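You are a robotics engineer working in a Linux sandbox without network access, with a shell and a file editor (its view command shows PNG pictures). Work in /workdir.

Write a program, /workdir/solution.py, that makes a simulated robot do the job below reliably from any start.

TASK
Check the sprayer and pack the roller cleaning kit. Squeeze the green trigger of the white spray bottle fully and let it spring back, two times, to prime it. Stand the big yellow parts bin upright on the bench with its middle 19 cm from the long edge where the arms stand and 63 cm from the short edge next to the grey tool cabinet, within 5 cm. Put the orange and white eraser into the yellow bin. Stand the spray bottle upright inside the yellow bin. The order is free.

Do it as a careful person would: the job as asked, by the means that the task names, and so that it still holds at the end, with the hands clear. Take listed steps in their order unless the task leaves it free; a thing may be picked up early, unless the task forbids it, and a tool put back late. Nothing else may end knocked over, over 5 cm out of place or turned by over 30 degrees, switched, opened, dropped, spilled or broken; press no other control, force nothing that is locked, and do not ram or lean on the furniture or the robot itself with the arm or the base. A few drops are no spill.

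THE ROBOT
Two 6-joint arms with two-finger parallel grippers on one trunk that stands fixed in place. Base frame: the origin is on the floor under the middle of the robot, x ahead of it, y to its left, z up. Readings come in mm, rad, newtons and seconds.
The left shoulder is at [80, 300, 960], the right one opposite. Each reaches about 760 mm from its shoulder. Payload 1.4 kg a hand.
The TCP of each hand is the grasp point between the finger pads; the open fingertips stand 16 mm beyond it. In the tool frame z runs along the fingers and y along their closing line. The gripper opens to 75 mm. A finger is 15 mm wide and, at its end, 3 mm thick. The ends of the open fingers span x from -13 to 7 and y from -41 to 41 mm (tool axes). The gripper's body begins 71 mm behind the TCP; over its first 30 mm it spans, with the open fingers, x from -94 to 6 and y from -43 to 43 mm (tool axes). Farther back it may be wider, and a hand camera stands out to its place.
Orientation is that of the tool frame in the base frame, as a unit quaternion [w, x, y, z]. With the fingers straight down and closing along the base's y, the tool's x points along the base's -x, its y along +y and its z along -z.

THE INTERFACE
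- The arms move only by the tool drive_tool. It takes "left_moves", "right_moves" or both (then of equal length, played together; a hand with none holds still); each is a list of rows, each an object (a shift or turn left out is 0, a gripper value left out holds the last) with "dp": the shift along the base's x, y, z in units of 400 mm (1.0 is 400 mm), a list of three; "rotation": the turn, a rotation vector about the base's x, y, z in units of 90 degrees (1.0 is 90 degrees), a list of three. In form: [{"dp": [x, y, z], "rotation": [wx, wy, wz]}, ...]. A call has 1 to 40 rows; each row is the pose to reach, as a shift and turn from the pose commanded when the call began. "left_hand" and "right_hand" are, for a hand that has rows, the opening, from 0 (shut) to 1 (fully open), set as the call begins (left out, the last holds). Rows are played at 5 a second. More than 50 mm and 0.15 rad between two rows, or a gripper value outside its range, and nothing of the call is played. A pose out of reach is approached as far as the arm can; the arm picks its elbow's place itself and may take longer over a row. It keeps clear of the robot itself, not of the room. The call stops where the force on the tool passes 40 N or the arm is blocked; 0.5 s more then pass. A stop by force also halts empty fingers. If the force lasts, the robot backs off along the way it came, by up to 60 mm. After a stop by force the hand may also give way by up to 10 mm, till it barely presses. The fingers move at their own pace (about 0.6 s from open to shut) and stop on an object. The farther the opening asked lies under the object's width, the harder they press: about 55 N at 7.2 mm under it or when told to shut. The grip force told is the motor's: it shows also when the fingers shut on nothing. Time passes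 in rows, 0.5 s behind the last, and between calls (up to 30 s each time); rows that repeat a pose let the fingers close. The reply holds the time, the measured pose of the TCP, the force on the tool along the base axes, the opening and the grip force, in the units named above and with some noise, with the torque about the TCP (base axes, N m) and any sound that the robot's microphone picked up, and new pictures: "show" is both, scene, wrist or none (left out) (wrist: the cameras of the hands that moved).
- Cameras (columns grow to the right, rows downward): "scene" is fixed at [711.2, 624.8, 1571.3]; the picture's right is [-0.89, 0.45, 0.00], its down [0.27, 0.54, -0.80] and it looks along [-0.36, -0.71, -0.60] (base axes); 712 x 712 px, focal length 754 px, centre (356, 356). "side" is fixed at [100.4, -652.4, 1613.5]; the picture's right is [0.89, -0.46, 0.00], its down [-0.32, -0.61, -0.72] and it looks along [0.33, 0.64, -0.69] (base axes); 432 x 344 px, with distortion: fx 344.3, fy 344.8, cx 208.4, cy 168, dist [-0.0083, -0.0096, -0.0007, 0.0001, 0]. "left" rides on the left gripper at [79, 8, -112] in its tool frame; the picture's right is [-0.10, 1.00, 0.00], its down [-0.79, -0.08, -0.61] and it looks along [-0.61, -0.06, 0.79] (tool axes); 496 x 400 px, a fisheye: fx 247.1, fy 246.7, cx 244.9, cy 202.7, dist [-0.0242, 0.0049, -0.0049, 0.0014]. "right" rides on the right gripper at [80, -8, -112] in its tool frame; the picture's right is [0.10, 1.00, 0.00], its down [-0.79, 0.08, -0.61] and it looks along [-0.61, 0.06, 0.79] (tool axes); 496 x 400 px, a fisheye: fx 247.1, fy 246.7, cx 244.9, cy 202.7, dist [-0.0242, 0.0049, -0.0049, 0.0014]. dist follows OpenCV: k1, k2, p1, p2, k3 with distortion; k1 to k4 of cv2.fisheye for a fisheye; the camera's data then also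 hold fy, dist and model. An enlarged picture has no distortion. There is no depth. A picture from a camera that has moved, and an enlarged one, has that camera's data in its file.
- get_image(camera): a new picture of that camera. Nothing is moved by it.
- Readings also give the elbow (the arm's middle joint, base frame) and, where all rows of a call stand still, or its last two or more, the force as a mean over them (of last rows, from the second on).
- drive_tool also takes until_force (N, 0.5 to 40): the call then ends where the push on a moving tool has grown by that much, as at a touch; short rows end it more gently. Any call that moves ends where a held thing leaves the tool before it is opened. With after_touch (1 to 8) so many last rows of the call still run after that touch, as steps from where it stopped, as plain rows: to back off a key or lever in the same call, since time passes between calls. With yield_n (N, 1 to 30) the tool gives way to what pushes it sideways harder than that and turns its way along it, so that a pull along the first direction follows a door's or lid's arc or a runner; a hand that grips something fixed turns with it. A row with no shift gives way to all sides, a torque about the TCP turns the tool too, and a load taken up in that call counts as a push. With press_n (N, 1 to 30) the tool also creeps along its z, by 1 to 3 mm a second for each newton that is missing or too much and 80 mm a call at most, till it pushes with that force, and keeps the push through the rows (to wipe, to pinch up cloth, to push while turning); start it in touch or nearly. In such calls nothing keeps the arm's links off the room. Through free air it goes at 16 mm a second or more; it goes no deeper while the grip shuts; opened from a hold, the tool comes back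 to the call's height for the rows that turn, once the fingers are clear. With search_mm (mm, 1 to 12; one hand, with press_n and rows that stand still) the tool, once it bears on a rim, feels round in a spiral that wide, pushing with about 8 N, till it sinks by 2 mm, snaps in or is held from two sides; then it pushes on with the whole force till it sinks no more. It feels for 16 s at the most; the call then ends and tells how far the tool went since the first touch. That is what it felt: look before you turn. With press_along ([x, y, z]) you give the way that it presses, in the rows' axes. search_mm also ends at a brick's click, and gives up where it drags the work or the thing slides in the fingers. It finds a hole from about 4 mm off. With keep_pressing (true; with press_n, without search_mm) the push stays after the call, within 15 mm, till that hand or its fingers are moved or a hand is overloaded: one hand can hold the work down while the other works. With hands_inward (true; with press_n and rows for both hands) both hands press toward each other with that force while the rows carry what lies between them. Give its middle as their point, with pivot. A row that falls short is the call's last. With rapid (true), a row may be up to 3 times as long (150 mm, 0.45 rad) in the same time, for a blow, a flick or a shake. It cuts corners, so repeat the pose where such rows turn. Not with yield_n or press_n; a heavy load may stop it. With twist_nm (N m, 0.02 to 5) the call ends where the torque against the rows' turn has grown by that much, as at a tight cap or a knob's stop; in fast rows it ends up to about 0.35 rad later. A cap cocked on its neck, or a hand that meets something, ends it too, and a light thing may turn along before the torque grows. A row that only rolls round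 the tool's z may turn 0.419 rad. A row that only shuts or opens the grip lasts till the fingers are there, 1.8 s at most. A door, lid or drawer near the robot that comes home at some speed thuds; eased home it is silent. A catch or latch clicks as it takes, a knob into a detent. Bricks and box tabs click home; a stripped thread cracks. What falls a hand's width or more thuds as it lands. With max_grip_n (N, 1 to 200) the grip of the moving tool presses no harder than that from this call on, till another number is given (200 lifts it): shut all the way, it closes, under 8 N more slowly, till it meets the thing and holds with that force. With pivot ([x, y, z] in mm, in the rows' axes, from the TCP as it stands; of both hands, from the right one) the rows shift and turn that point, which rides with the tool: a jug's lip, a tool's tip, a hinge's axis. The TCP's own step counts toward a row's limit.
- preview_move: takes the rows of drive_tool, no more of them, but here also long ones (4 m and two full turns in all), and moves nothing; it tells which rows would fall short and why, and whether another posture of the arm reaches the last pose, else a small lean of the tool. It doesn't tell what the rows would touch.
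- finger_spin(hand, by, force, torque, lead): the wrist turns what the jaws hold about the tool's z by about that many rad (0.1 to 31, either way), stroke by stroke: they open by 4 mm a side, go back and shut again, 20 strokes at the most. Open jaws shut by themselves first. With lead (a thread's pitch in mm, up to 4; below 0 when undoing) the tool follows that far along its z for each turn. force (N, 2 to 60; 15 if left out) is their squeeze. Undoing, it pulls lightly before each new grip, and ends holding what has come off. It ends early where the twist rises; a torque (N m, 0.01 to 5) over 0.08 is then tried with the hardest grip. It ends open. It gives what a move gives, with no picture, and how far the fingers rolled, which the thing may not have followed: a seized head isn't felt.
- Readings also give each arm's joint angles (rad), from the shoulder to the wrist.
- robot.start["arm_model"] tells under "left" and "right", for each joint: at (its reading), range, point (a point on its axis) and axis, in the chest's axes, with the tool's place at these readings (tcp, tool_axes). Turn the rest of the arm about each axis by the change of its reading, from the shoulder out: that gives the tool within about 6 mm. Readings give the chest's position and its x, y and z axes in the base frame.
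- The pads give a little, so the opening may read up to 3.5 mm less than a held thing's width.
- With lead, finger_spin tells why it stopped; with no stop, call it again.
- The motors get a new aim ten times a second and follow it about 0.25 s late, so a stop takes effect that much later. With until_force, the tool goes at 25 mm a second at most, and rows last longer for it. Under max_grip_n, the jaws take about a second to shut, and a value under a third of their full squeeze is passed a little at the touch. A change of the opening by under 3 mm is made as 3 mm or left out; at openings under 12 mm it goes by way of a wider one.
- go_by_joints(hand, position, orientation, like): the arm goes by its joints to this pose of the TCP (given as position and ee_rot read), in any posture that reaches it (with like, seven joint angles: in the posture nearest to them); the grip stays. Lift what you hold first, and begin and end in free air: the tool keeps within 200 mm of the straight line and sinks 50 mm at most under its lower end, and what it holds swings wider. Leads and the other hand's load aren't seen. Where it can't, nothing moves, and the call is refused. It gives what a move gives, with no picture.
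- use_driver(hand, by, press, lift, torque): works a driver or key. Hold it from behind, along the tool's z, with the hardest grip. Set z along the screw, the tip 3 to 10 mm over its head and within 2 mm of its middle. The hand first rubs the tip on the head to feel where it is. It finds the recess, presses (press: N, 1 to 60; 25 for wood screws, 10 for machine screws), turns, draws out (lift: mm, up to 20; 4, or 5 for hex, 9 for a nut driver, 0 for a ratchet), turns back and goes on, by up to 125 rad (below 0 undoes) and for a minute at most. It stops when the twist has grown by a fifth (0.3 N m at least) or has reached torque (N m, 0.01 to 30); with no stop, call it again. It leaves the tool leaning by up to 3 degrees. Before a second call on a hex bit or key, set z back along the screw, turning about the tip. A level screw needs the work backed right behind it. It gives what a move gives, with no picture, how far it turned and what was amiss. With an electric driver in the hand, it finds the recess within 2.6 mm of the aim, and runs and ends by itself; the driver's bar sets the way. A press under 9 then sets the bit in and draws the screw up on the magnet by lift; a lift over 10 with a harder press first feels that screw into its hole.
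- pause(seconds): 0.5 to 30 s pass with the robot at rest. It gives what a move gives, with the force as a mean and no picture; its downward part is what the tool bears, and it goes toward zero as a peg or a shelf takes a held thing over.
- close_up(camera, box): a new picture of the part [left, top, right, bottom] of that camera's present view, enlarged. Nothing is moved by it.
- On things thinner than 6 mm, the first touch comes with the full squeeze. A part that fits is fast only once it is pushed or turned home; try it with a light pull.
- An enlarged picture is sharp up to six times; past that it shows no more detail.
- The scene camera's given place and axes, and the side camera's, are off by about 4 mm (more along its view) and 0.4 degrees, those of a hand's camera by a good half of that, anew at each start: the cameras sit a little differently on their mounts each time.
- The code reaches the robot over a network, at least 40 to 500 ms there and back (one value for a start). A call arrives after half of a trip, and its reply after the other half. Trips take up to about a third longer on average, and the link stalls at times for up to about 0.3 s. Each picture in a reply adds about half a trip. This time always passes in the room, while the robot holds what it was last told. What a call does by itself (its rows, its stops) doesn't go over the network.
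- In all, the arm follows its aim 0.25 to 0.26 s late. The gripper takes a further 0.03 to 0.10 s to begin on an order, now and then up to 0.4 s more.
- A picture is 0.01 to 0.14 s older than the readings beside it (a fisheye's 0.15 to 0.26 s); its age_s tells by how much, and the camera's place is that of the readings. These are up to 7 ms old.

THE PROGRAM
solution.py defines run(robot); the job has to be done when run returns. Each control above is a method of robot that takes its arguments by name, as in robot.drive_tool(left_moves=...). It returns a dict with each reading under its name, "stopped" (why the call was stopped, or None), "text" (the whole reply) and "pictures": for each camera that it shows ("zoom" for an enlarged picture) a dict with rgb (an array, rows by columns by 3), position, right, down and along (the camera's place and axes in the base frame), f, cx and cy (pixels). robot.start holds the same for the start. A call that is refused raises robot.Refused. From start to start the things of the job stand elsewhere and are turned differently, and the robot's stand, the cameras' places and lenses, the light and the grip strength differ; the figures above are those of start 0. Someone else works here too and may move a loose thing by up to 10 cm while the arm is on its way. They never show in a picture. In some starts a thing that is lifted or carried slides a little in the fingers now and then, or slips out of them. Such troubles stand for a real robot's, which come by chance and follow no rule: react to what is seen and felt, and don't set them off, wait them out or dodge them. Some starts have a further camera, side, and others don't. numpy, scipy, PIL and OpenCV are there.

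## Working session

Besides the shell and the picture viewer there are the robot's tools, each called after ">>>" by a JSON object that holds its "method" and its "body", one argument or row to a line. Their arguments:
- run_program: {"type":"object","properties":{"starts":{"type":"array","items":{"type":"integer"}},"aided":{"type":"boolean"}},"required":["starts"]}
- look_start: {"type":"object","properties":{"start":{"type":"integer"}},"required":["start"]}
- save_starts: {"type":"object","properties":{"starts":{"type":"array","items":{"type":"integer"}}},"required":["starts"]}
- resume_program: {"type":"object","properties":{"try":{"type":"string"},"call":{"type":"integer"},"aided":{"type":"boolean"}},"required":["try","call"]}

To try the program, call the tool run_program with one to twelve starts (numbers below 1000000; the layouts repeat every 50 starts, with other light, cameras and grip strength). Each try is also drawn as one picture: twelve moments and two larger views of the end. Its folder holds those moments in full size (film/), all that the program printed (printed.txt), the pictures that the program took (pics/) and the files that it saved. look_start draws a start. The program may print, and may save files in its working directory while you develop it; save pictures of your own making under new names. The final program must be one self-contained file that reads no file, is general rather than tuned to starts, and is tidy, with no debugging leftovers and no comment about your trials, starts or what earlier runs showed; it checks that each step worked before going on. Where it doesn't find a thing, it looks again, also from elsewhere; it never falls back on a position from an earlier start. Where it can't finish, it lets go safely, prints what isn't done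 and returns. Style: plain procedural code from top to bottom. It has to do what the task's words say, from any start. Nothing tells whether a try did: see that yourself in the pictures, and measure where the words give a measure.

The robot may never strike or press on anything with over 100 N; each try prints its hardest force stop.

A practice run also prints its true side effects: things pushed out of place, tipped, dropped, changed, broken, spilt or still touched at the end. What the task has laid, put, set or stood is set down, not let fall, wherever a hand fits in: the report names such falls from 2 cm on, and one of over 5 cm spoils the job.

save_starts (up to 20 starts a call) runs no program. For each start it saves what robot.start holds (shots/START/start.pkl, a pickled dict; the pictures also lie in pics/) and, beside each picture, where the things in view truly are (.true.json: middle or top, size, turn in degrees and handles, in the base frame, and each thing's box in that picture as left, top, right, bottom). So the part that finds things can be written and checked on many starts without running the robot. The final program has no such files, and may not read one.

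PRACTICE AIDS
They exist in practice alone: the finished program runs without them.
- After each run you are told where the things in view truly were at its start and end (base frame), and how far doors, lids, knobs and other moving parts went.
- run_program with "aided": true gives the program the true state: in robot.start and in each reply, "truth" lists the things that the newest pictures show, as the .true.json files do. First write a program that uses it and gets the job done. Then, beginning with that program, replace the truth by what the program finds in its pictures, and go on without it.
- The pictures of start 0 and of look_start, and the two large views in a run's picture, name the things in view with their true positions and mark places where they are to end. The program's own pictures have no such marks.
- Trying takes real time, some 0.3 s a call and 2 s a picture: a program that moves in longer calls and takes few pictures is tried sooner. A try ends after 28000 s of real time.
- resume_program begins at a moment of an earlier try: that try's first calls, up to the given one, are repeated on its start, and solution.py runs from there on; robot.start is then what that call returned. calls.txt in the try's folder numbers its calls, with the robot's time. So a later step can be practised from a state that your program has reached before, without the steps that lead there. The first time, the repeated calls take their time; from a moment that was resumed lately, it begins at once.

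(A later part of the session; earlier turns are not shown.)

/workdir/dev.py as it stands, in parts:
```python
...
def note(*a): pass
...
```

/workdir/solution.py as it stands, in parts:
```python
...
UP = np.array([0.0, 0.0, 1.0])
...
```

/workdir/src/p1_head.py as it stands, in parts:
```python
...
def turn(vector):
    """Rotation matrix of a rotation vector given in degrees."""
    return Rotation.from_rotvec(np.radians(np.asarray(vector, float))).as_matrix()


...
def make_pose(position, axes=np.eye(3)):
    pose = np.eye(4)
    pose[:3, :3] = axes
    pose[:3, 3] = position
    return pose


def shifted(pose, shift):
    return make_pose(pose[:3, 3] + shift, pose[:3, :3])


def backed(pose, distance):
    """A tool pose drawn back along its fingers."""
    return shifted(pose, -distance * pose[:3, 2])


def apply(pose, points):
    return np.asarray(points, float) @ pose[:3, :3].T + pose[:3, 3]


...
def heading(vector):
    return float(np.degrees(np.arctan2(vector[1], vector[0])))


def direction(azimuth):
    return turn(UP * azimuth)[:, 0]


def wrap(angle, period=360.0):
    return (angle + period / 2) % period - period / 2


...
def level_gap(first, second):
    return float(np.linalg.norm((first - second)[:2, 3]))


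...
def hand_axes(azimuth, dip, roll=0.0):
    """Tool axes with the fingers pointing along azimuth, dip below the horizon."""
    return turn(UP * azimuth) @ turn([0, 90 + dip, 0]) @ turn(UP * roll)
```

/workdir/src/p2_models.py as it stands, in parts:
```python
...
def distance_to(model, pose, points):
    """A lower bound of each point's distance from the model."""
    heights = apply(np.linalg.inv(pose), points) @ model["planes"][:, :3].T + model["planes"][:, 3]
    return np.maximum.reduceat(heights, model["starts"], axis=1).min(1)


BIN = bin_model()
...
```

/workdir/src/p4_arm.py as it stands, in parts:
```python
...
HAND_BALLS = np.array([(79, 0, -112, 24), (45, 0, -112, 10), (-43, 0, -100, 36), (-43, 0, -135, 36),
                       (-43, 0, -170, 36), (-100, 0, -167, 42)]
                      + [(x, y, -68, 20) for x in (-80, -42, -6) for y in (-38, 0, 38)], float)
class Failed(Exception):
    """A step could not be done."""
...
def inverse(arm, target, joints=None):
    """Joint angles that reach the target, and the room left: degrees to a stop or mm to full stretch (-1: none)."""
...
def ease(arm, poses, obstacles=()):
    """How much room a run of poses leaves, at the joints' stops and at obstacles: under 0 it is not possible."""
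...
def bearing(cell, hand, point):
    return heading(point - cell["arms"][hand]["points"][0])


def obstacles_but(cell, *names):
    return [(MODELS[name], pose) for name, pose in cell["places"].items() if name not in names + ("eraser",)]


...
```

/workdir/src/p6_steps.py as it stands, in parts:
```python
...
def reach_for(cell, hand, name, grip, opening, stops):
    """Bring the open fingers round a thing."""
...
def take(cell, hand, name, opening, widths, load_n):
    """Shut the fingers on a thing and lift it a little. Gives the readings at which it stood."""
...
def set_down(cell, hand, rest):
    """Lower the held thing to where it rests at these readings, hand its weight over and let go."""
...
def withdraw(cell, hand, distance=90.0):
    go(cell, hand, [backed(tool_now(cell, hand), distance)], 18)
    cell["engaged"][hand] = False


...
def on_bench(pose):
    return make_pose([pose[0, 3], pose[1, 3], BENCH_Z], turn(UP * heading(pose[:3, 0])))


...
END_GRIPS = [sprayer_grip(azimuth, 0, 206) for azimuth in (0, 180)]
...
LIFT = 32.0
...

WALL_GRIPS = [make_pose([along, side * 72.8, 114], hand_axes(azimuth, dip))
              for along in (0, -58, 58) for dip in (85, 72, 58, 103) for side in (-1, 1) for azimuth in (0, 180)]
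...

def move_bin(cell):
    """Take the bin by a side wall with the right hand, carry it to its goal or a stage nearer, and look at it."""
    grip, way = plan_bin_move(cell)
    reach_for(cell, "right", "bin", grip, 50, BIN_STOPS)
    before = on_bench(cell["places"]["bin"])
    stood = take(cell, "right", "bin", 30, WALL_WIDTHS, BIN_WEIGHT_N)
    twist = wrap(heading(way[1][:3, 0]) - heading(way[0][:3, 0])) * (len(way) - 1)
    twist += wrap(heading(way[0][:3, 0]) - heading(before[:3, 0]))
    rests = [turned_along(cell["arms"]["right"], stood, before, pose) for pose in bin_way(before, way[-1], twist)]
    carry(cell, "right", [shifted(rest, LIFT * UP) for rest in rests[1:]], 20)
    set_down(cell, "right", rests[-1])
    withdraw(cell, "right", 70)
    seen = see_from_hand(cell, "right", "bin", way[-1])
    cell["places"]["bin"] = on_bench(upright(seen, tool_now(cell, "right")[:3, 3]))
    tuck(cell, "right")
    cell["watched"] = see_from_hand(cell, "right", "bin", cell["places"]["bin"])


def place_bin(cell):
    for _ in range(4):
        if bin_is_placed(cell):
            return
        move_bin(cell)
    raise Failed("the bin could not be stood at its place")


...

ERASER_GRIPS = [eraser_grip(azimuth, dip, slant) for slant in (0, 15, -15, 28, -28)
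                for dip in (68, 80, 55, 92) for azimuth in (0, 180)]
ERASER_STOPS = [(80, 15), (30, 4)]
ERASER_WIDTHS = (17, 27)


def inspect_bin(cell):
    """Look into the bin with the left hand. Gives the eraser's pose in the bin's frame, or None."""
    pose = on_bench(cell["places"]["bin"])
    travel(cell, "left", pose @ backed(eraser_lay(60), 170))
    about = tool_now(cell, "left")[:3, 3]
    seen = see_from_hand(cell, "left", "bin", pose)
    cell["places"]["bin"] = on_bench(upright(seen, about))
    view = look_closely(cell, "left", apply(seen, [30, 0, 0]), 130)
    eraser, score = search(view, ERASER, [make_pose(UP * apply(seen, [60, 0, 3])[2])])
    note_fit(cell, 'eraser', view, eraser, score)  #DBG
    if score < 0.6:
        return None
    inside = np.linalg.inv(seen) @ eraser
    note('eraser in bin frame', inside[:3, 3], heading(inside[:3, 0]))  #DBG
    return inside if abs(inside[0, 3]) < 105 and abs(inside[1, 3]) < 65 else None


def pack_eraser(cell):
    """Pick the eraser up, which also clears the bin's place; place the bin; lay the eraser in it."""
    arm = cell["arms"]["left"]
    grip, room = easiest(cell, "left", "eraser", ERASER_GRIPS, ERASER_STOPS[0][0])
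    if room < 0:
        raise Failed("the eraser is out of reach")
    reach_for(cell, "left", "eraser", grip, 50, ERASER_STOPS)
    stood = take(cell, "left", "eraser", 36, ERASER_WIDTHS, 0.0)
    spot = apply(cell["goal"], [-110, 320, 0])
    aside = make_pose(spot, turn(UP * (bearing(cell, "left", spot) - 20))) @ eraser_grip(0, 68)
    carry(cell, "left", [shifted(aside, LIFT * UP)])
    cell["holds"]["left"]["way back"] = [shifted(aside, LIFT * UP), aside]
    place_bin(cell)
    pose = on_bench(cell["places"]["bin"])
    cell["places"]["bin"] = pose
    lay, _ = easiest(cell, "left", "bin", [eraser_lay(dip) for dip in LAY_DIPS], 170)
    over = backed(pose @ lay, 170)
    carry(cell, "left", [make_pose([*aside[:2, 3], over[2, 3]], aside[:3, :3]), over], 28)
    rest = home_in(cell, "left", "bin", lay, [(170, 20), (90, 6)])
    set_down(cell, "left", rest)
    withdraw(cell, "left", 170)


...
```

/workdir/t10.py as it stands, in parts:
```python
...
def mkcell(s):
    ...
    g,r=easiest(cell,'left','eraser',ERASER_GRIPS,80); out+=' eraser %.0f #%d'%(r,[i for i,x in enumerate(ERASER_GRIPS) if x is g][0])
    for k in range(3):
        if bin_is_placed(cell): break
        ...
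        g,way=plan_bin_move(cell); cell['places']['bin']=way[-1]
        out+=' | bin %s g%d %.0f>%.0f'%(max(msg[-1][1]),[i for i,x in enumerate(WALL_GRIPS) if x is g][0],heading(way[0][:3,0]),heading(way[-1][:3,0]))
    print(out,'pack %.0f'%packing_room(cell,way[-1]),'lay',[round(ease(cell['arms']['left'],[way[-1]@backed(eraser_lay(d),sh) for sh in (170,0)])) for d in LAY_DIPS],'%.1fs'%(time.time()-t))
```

View /workdir/v/g.png

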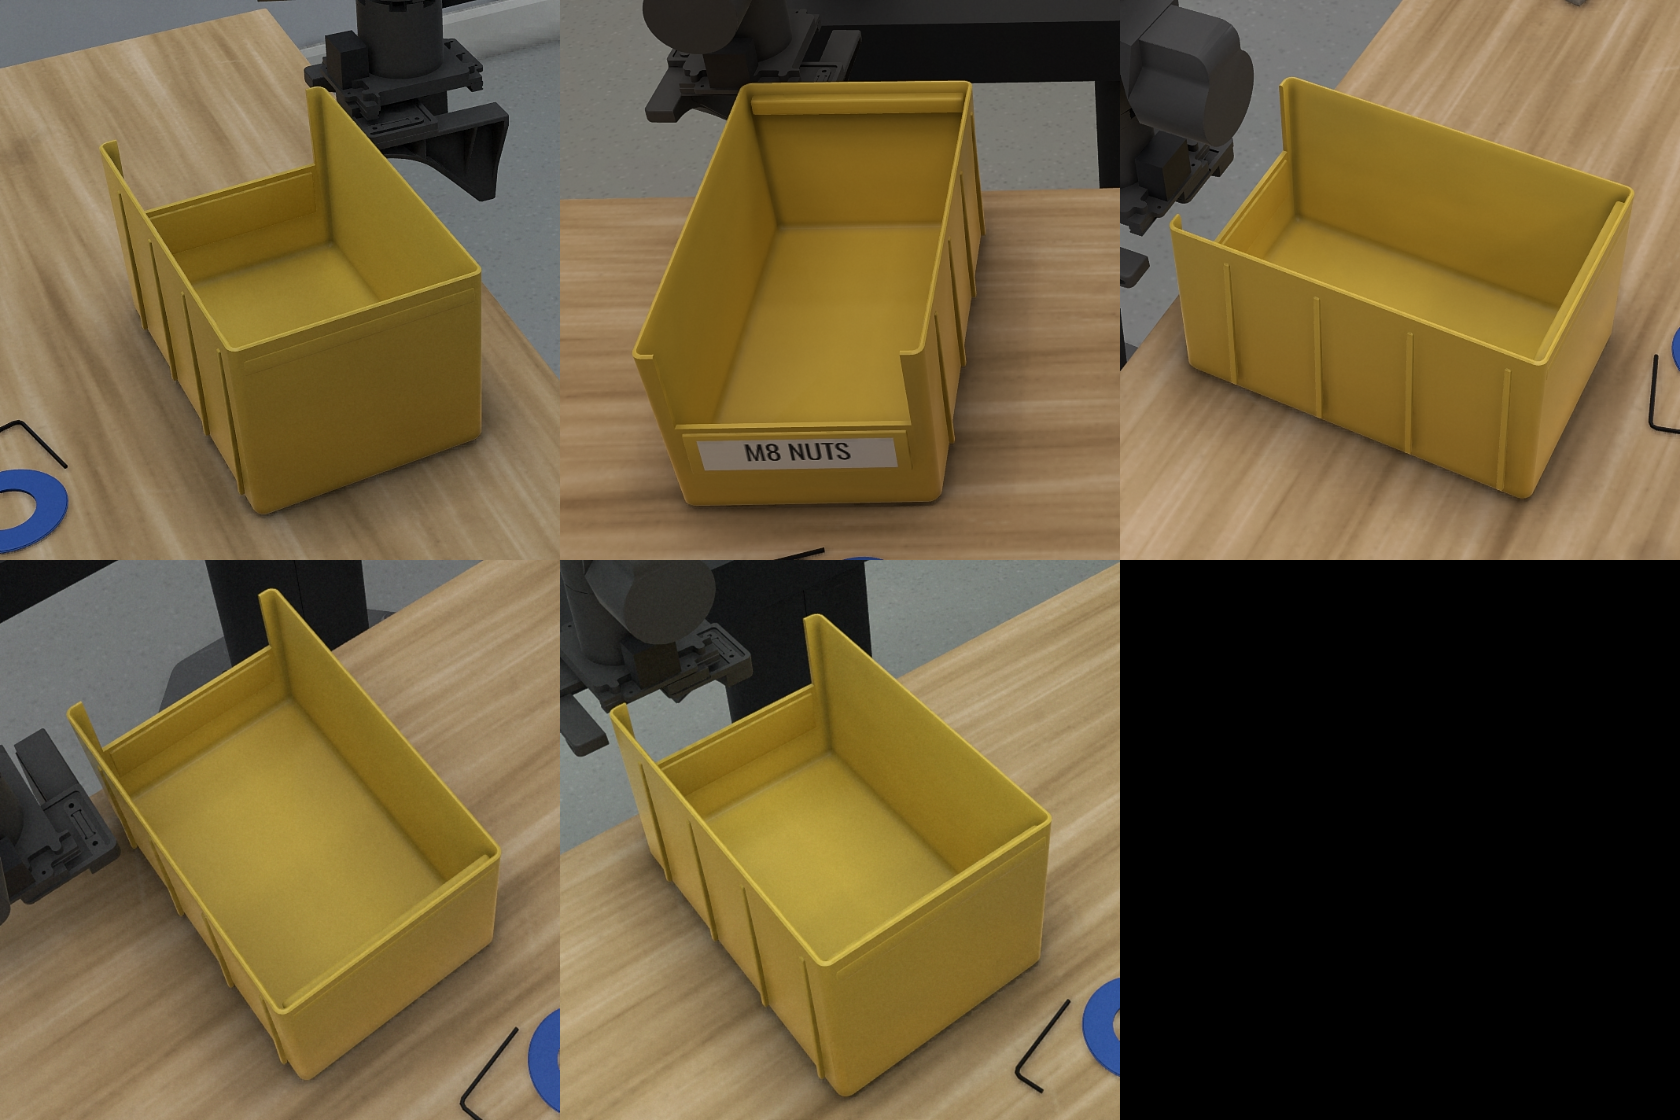

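```bash
cd /workdir && cat > t11.py <<'E'
from t10 import *
cell=mkcell(0); arm=cell['arms']['right']
G=[(al,dip,side,az,make_pose([0,side*72.8,0],np.eye(3))@make_pose(-al*direction(az)+UP*(100+16*np.sin(np.radians(dip))-3),hand_axes(az,dip))) for al in (65,0) for dip in (75,60,48,36,26) for side in (-1,1) for az in (0,180)]
for al,dip,side,az,g in G:
    if side==1 and az==0:
        c=apply(g,HAND_BALLS[:,:3]); print(al,dip,'gap %.0f'%(distance_to(BIN,np.eye(4),c)-HAND_BALLS[:,3]).min(),end='; ')
print()
for pos in [(450,-230),(470,-350),(530,-270),(590,-173),(575,-292),(520,-120),(570,-120),(520,-70),(570,-70),(520,-20),(570,-20)]:
    out='%s rad %3.0f r %3.0f:'%(pos,heading(np.array(pos)-[60,-300]),np.hypot(*(np.array(pos)-[60,-300])))
    for yaw in range(0,180,15):
        P=make_pose([*pos,860],turn(UP*yaw))
        rs=[min(inverse(arm,p)[1] for p in (P@g,shifted(P@g,32*UP),backed(P@g,50))) for *_,g in G]
        k=int(np.argmax(rs)); out+=' %3d:%2.0f/%d'%(yaw,rs[k],G[k][1]) if rs[k]>0 else ' %3d: --  '%yaw
    print(out)
E
python3 t11.py
```

```text
65 75 gap 35; 65 60 gap 28; 65 48 gap 18; 65 36 gap 6; 65 26 gap -6; 0 75 gap 35; 0 60 gap 19; 0 48 gap -7; 0 36 gap -3; 0 26 gap -6; 
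(450, -230) rad  10 r 396:   0:55/48  15:55/48  30:55/36  45:48/48  60:41/36  75:22/36  90: 4/60 105: 2/75 120:13/48 135:37/36 150:45/36 165:52/48
(470, -350) rad  -7 r 413:   0:56/48  15:54/48  30:47/36  45:40/36  60:19/36  75: 2/75  90: 1/75 105:17/36 120:39/36 135:48/36 150:54/48 165:56/48
(530, -270) rad   4 r 471:   0:62/36  15:66/36  30:56/36  45:50/36  60:38/36  75:12/36  90: --   105: 0/48 120:28/36 135:44/36 150:58/36 165:59/36
(590, -173) rad  13 r 545:   0:73/36  15:71/36  30:72/36  45:61/36  60:46/36  75:30/36  90: --   105: --   120: 1/36 135:37/36 150:49/36 165:64/36
(575, -292) rad   1 r 515:   0:71/36  15:66/36  30:64/36  45:48/36  60:37/36  75: 4/36  90: --   105: --   120:33/36 135:47/36 150:62/36 165:66/36
(520, -120) rad  21 r 494:   0:60/36  15:69/36  30:69/36  45:61/36  60:53/36  75:40/36  90:19/26 105: --   120: --   135:24/26 150:42/36 165:56/36
(570, -120) rad  19 r 541:   0:72/36  15:72/36  30:73/36  45:68/36  60:52/36  75:40/36  90:12/26 105: --   120: --   135:25/26 150:44/36 165:58/36
(520, -70) rad  27 r 514:   0:66/36  15:67/36  30:72/36  45:65/36  60:59/36  75:44/36  90:28/36 105: --   120: --   135:10/36 150:39/36 165:51/36
(570, -70) rad  24 r 559:   0:69/36  15:71/36  30:71/36  45:71/36  60:57/36  75:43/36  90:25/26 105: --   120: --   135:15/26 150:41/36 165:53/36
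(520, -20) rad  31 r 539:   0:61/36  15:71/36  30:72/36  45:72/36  60:64/36  75:49/36  90:37/36 105: 2/36 120: --   135: --   150:31/36 165:47/36
(570, -20) rad  29 r 582:   0:64/36  15:69/36  30:73/26  45:69/36  60:62/36  75:47/36  90:27/36 105: --   120: --   135: --   150:33/36 165:49/36
```

```bash
cd /workdir && python3 - <<'E'
s=open('src/p6_steps.py').read()
a=s.index('WALL_GRIPS = '); b=s.index('def move_bin')
s=s[:a]+'''def wall_grip(middle, azimuth, dip, early):
    """A grip on a wall of the bin, so many mm before the middle of its rim, leaning along the wall."""
    axes = hand_axes(azimuth, dip)
    return make_pose(middle - early * direction(azimuth) - 25 * UP - 16 * axes[:, 2], axes)


WALL_GRIPS = ([wall_grip([0, side * 72.8, 125], azimuth, dip, early)
               for dip, early in ((62, 0), (48, 55), (38, 62)) for side in (-1, 1) for azimuth in (0, 180)]
              + [wall_grip([-113, 0, 125], azimuth, dip, early)
                 for dip, early in ((62, 0), (48, 20), (38, 28)) for azimuth in (90, -90)]
              + [wall_grip([113, 0, 72], azimuth, 62, -8) for azimuth in (90, -90)])
BIN_STOPS = [(80, 8)]
WALL_WIDTHS = (0.3, 13)
BIN_WEIGHT_N = 2.5
LAY_DIPS = (66, 61, 56)


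def eraser_grip(azimuth, dip):
    """A grip on the eraser with the fingertips just over the bench; across it, a little past its middle."""
    axes = hand_axes(azimuth, dip)
    ahead = 8 if azimuth % 180 == 0 else 0
    return make_pose(ahead * direction(azimuth) + UP * 1.5 - axes @ [7, 0, 16] * UP - axes @ [0, 0, 12] * (1 - UP), axes)


def eraser_lay(dip):
    """The tool's pose in the bin's frame when it lays the eraser down behind the low front."""
    return make_pose([66, 0, 3], turn(UP * 180)) @ eraser_grip(0, dip)


BIN_LOOKOUT = backed(eraser_lay(52), 160)


def sprayer_way(spot):
    """The tool's poses in the bin's frame from outside the low front to the sprayer's standing on a spot."""
    rest = make_pose([spot[0], spot[1], 3], turn(UP * 180)) @ END_GRIPS[0]
    return [shifted(rest, [205 - spot[0], -spot[1], 100]), shifted(rest, 100 * UP), rest]


def packing_room(cell, pose):
    """How freely the left hand can pack the bin at this pose."""
    ways = (sprayer_way((-38, 0)), [BIN_LOOKOUT, backed(eraser_lay(LAY_DIPS[-1]), 80), eraser_lay(LAY_DIPS[-1])])
    return min(ease(cell["arms"]["left"], [pose @ step for step in way]) for way in ways)


def bin_way(before, after, twist):
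    """Poses of the bin from one place to another, turning by twist degrees on the way."""
    return [make_pose(before[:3, 3] + part * (after - before)[:3, 3], turn(UP * part * twist) @ before[:3, :3])
            for part in np.linspace(0, 1, 7)]


def plan_bin_move(cell):
    """A grip and a way that bring the bin to its goal, low front toward the left arm, or else turn it most that way."""
    arm, before = cell["arms"]["right"], on_bench(cell["places"]["bin"])
    facing = bearing(cell, "left", cell["goal"][:3, 3]) + 180
    spot, stage = cell["goal"][:3, 3] + 8 * direction(facing), apply(cell["goal"], [-55, -110, 0])
    ends = [make_pose(spot, turn(UP * (facing + swing))) for swing in (0, 12, -12, 24, -24, 36)]
    ends = [end for end in ends if packing_room(cell, end) > 8]
    ends += [make_pose(stage, turn(UP * (facing + 15 + side * swing))) for swing in range(0, 180, 15) for side in (1, -1)]
    obstacles = obstacles_but(cell, "bin")
    grips = [grip for grip in WALL_GRIPS if ease(arm, [backed(before @ grip, BIN_STOPS[0][0]), before @ grip], obstacles) > 3]
    for end, grip in itertools.product(ends, grips):
        twist = wrap(heading(end[:3, 0]) - heading(before[:3, 0]))
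        way = bin_way(before, end, twist)
        poses = [backed(end @ grip, 50), end @ grip] + [shifted(pose @ grip, LIFT * UP) for pose in way[::-1]]
        if ease(arm, poses, obstacles) > 5:
            note('bin plan', [k for k, g in enumerate(WALL_GRIPS) if g is grip], way[-1][:3, 3], heading(way[0][:3, 0]), heading(way[-1][:3, 0]), ease(arm, poses))  #DBG
            return grip, way
    raise Failed("no way was found to move the bin")


def bin_is_placed(cell):
    pose = on_bench(cell["places"]["bin"])
    return level_gap(pose, cell["goal"]) < 30 and packing_room(cell, pose) > 0


'''+s[b:]
s=s.replace('''ERASER_GRIPS = [eraser_grip(azimuth, dip, slant) for slant in (0, 15, -15, 28, -28)
                for dip in (68, 80, 55, 92) for azimuth in (0, 180)]''','''ERASER_GRIPS = [eraser_grip(azimuth, dip) for azimuths in ((0, 180), (90, -90))
                for dip in (62, 52, 75, 42) for azimuth in azimuths]''')
s=s.replace("ERASER_WIDTHS = (17, 27)\n","")
s=s.replace("pose @ backed(eraser_lay(60), 170))","pose @ BIN_LOOKOUT)")
s=s.replace('''    reach_for(cell, "left", "eraser", grip, 50, ERASER_STOPS)
    stood = take(cell, "left", "eraser", 36, ERASER_WIDTHS, 0.0)''','''    width = 22 if abs(grip[1, 1]) > 0.5 else 62
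    reach_for(cell, "left", "eraser", grip, min(75, width + 28), ERASER_STOPS)
    take(cell, "left", "eraser", width + 10, (width - 5, width + 4), 0.0)''')
s=s.replace("@ eraser_grip(0, 68)","@ eraser_grip(0, 62)")
s=s.replace('''for dip in LAY_DIPS], 170)
    over = backed(pose @ lay, 170)''','''for dip in LAY_DIPS], 80)
    over = pose @ BIN_LOOKOUT''')
s=s.replace('''[(170, 20), (90, 6)])
    set_down(cell, "left", rest)
    withdraw(cell, "left", 170)''','''[(80, 5)])
    set_down(cell, "left", rest)
    withdraw(cell, "left", 110)''')
open('src/p6_steps.py','w').write(s)
s=open('t10.py').read()
s=s.replace("range(3)","range(4)").replace("' | bin %s g%d %.0f>%.0f'%(max(msg[-1][1]),","' | %.0f g%d %.0f>%.0f'%(msg[-1][-1],").replace("(170,0)","(80,0)")
open('t10.py','w').write(s)
E
python3 t10.py
```

```text
 0 edge  2.8 -0.4 spr 33 work -17 eraser 42 #1 | 12 g18 -88>-159 | 6 g7 -159>141 pack 46 lay [31, 42, 46] 0.6s
 1 edge  7.6 -0.6 spr 47 work -8 eraser 46 #1 | 11 g7 -180>144 pack 46 lay [9, 31, 46] 0.2s
 2 edge  7.9  0.5 spr 42 work -7 eraser 42 #0 | 24 g17 92>141 pack 23 lay [-1, 3, 24] 0.2s
 3 edge  3.5 -0.2 spr 46 work -1 eraser 48 #1 | 11 g7 -179>144 pack 46 lay [9, 32, 46] 0.2s
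 4 edge -1.1  0.3 spr 25 work -1 eraser 44 #0 | 13 g2 1>81 | 25 g15 81>141 pack 46 lay [31, 42, 46] 0.8s
 5 edge  1.3 -0.4 spr 32 work -1 eraser 41 #1 | 14 g17 91>144 pack 46 lay [9, 32, 46] 0.2s
 6 edge -2.7 -0.1 spr 18 work -6 eraser 39 #0 | 6 g2 -1>84 | 14 g17 84>144 pack 46 lay [9, 32, 46] 0.8s
 7 edge  3.3 -0.6 spr 30 work -17 eraser 46 #0 | 11 g7 -180>144 pack 46 lay [9, 32, 46] 0.2s
 8 edge  2.9  0.4 spr 32 work -8 eraser 31 #1 | 11 g7 -179>144 pack 46 lay [9, 32, 46] 0.2s
 9 edge -0.4 -0.4 spr 32 work -50 eraser 42 #0 | 15 g7 -180>141 pack 23 lay [-1, 3, 24] 0.2s
10 edge  5.4 -0.4 spr 13 work 1 eraser 42 #1 | 14 g18 -89>-156 | 11 g7 -156>144 pack 46 lay [9, 32, 46] 0.5s
11 edge  0.6  0.0 spr 48 work -50 eraser 26 #0 | 14 g18 -91>-156 | 11 g7 -156>144 pack 46 lay [9, 32, 46] 0.6s
12 edge  0.9  0.1 spr 11 work -35 eraser 41 #0 | 11 g7 -180>144 pack 46 lay [9, 32, 46] 0.2s
13 edge  0.3 -0.1 spr 30 work -2 eraser 33 #1 | 5 g2 0>81 | 24 g17 81>141 pack 23 lay [-1, 3, 24] 0.8s
14 edge -3.8  0.6 spr 25 work -62 eraser 35 #0 | 11 g7 -180>144 pack 46 lay [9, 32, 46] 0.2s
15 edge  3.2  0.5 spr 16 work -28 eraser 46 #1 | 6 g7 -180>141 pack 46 lay [31, 42, 46] 0.2s
16 edge -4.8 -0.3 spr 43 work -57 eraser 37 #0 | 6 g7 -179>141 pack 46 lay [31, 42, 46] 0.2s
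17 edge -1.0 -0.2 spr 17 work -21 eraser 44 #0 | 18 g19 89>148 pack 46 lay [29, 41, 46] 0.2s
18 edge  6.9 -0.4 spr 19 work -19 eraser 46 #0 | 12 g18 -93>-152 | 6 g7 -152>148 pack 46 lay [29, 41, 46] 0.5s
19 edge  0.8  0.5 spr 23 work -14 eraser 39 #1 | 10 g18 -90>-155 | 8 g3 -155>157 pack 45 lay [34, 44, 46] 0.6s
```

```bash
cd /workdir && ls && wc -l src/*.py && cat src/p1_head.py src/p2_models.py
```

```text
build.py
dev.py
dump.py
e1.py
exlib.py
kin.py
mont.py
pics
rect.py
runs
shots
showfit.py
solution.py
src
src_old1
start0
t1.py
t10.py
t11.py
t2.py
t3.py
t4.py
t5.py
t6.py
t7.py
t8.py
t9.py
tab.py
v
   34 src/dbg.py
   91 src/p1_head.py
  112 src/p2_models.py
  271 src/p3_vision.py
  194 src/p4_arm.py
  184 src/p5_look.py
  441 src/p6_steps.py
 1327 total
"""Prime the spray bottle and pack it, with the eraser, into the yellow parts bin.

Lengths are in mm and angles in degrees unless a name says otherwise. A pose is a 4 x 4
matrix in the base frame. Things are found by fitting coloured solid models to the pictures.
"""
import itertools

import cv2
import numpy as np
from scipy.spatial import ConvexHull
from scipy.spatial.transform import Rotation

BENCH_Z = 860.0
BENCH_TOP = 40.0
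GOAL_FROM_LONG_EDGE = 190.0
GOAL_FROM_SHORT_EDGE = 630.0
UP = np.array([0.0, 0.0, 1.0])


# ---------------------------------------------------------------- poses

def turn(vector):
    """Rotation matrix of a rotation vector given in degrees."""
    return Rotation.from_rotvec(np.radians(np.asarray(vector, float))).as_matrix()


def turn_vector(matrix):
    return np.degrees(Rotation.from_matrix(matrix).as_rotvec())


def make_pose(position, axes=np.eye(3)):
    pose = np.eye(4)
    pose[:3, :3] = axes
    pose[:3, 3] = position
    return pose


def shifted(pose, shift):
    return make_pose(pose[:3, 3] + shift, pose[:3, :3])


def backed(pose, distance):
    """A tool pose drawn back along its fingers."""
    return shifted(pose, -distance * pose[:3, 2])


def apply(pose, points):
    return np.asarray(points, float) @ pose[:3, :3].T + pose[:3, 3]


def unit(vectors):
    return vectors / np.maximum(np.linalg.norm(vectors, axis=-1, keepdims=True), 1e-9)


def heading(vector):
    return float(np.degrees(np.arctan2(vector[1], vector[0])))


def direction(azimuth):
    return turn(UP * azimuth)[:, 0]


def wrap(angle, period=360.0):
    return (angle + period / 2) % period - period / 2


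def lean(pose):
    """How far a thing's own z axis is from the vertical."""
    return float(np.degrees(np.arccos(np.clip(pose[2, 2], -1, 1))))


def upright(pose, about):
    """The pose turned about a point by the least that stands it upright."""
    axes = turn(unit(np.cross(pose[:3, 2], UP)) * lean(pose))
    return make_pose(about - axes @ about, axes) @ pose


def level_gap(first, second):
    return float(np.linalg.norm((first - second)[:2, 3]))


def near(first, second, allowed):
    """Whether two poses are within so many mm, and as many degrees less a third."""
    return (np.linalg.norm((first - second)[:3, 3]) < allowed
            and np.linalg.norm(turn_vector(first[:3, :3] @ second[:3, :3].T)) < allowed / 1.5)


def hand_axes(azimuth, dip, roll=0.0):
    """Tool axes with the fingers pointing along azimuth, dip below the horizon."""
    return turn(UP * azimuth) @ turn([0, 90 + dip, 0]) @ turn(UP * roll)


# ---------------------------------------------------------------- solid models

def box(x0, x1, y0, y1, z0, z1):
    return [(x, y, z) for x in (x0, x1) for y in (y0, y1) for z in (z0, z1)]


def prism(profile, half_width):
    return [(x, y, z) for x, z in profile for y in (-half_width, half_width)]


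def ring(half_x, half_y, z, power=1.0):
    angles = np.linspace(0, 2 * np.pi, 20, endpoint=False)
    cos, sin = np.cos(angles), np.sin(angles)
    return list(zip(half_x * np.sign(cos) * np.abs(cos) ** power,
                    half_y * np.sign(sin) * np.abs(sin) ** power, [z] * 20))


def make_model(parts, colour=None, spacing=3.0):
    """A union of convex parts, each (points, paint): 1 has the colour, 0 has not, 2 has it in places."""
    planes, starts, edges = [], [], []
    for points, paint in parts:
        hull = ConvexHull(np.array(points, float))
        starts.append(sum(map(len, planes)))
        planes.append(np.unique(hull.equations.round(5), axis=0))
        for face, others in enumerate(hull.neighbors):
            for other in others[others > face]:
                normals = hull.equations[[face, other], :3]
                if normals[0] @ normals[1] > 0.9999 or paint == 2:
                    continue
                a, b = hull.points[np.intersect1d(hull.simplices[face], hull.simplices[other])]
                count = max(1, round(np.linalg.norm(b - a) / spacing))
                edges += [(a + (b - a) * (k + 0.5) / count, unit(b - a), *normals) for k in range(count)]
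    painted = np.vstack([points for points, paint in parts if paint == 1] or [parts[0][0]])
    middle = (painted.min(0) + painted.max(0)) / 2
    return {"planes": np.vstack(planes), "starts": starts, "edges": np.array(edges), "colour": colour,
            "paints": np.array([paint for _, paint in parts]), "middle": middle,
            "radius": np.linalg.norm(painted - middle, axis=1).max()}


def bin_model():
    """The parts bin: origin under its middle, the low front wall toward +x."""
    def tapered(points):
        return [(x * (1 - 0.04 * (1 - z / 125)), y * (1 - 0.06 * (1 - z / 125)), z) for x, y, z in points]
    parts = [box(-115.5, 115.5, -73, 73, 0, 3), box(-116.5, -114, -72, 72, 0, 125),
             box(114, 116.5, -72, 72, 0, 70)]
    for side in (-1, 1):
        parts += [box(-114, 114, side * 72, side * 74.5, 0, 125),
                  box(114, 116.5, side * 63.5, side * 72, 0, 125)]
    label = box(115, 117.5, -55, 55, 32, 57)
    return make_model([(tapered(p), 1) for p in parts] + [(tapered(label), 0)], "yellow", 8.0)


def sprayer_model(pulled=0.0):
    """The spray bottle: origin under its neck, the nozzle toward +x, the trigger pulled by so many degrees."""
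    def swung(points):
        pivot = np.array([36.0, 0.0, 248.0])
        return (np.array(points) - pivot) @ turn([0, pulled, 0]).T + pivot
    green = [ring(16.5, 16.5, 206) + ring(16.5, 16.5, 224.5),
             ring(13.51, 13.51, 205.99) + ring(13.51, 13.51, 207),
             ring(10.5, 10.5, 224) + ring(10.5, 10.5, 240),
             box(44, 58, -7.5, 7.5, 250.5, 265.5),
             swung(prism([(29.5, 248), (39, 248), (46.7, 220), (39.5, 220)], 6.5)),
             swung(prism([(39.5, 220), (46.7, 220), (43.5, 199.5), (38.5, 199.5)], 6.5))]
    white = [prism([(-36, 243), (-29, 262), (-24, 266), (42, 270), (44, 268), (44, 247), (13, 237.5),
                    (-19, 235.5)], 11),
             prism([(-36, 243), (-19, 235.5), (-35, 224.5), (-39, 225), (-41, 229)], 11),
             ring(13.5, 13.5, 182) + ring(13.5, 13.5, 206),
             ring(13.5, 13.5, 182) + ring(50, 28, 120, 0.8) + ring(52, 29, 100, 0.8)]
    labelled = ring(52, 29, 100, 0.8) + ring(52, 29, 0, 0.8)
    return make_model([(p, 1) for p in green] + [(p, 0) for p in white] + [(labelled, 2)], "green", 2.0)


def eraser_model():
    """The eraser: origin under its middle, the white end toward +x."""
    return make_model([(box(-31, 10, -11, 11, 0, 12), 1), (box(10, 31, -10.6, 10.6, 0.3, 11.7), 0)],
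                      "orange", 2.0)


def hand_model(opening):
    """The fingers and the gripper's body in the tool frame, a little larger than they are."""
    parts = [box(-96, 9, -56, 56, -100, -58)]
    for side in (-1, 1):
        inner = side * (opening / 2 - 1.5)
        parts.append(box(-8, 9, inner, inner + side * 7, 17, 18) + box(-92, 9, inner, inner + side * 24, -60, -59))
    return make_model([(p, 0) for p in parts], spacing=100.0)


def cast(model, origin, rays):
    """Paint (-1 for none) and distance of what each ray meets first, in the model's frame."""
    normals = model["planes"][:, :3]
    slope = rays @ normals.T
    slope[np.abs(slope) < 1e-9] = 1e-9
    reach = -(normals @ origin + model["planes"][:, 3]) / slope
    enter = np.maximum.reduceat(np.where(slope < 0, reach, -np.inf), model["starts"], axis=1)
    leave = np.minimum.reduceat(np.where(slope > 0, reach, np.inf), model["starts"], axis=1)
    enter[(enter > leave) | (leave < 0)] = np.inf
    distance = enter.min(1)
    return np.where(np.isfinite(distance), model["paints"][enter.argmin(1)], -1), distance


def distance_to(model, pose, points):
    """A lower bound of each point's distance from the model."""
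    heights = apply(np.linalg.inv(pose), points) @ model["planes"][:, :3].T + model["planes"][:, 3]
    return np.maximum.reduceat(heights, model["starts"], axis=1).min(1)


BIN = bin_model()
SPRAYER = sprayer_model()
ERASER = eraser_model()
MODELS = {"bin": BIN, "sprayer": SPRAYER, "eraser": ERASER}
```

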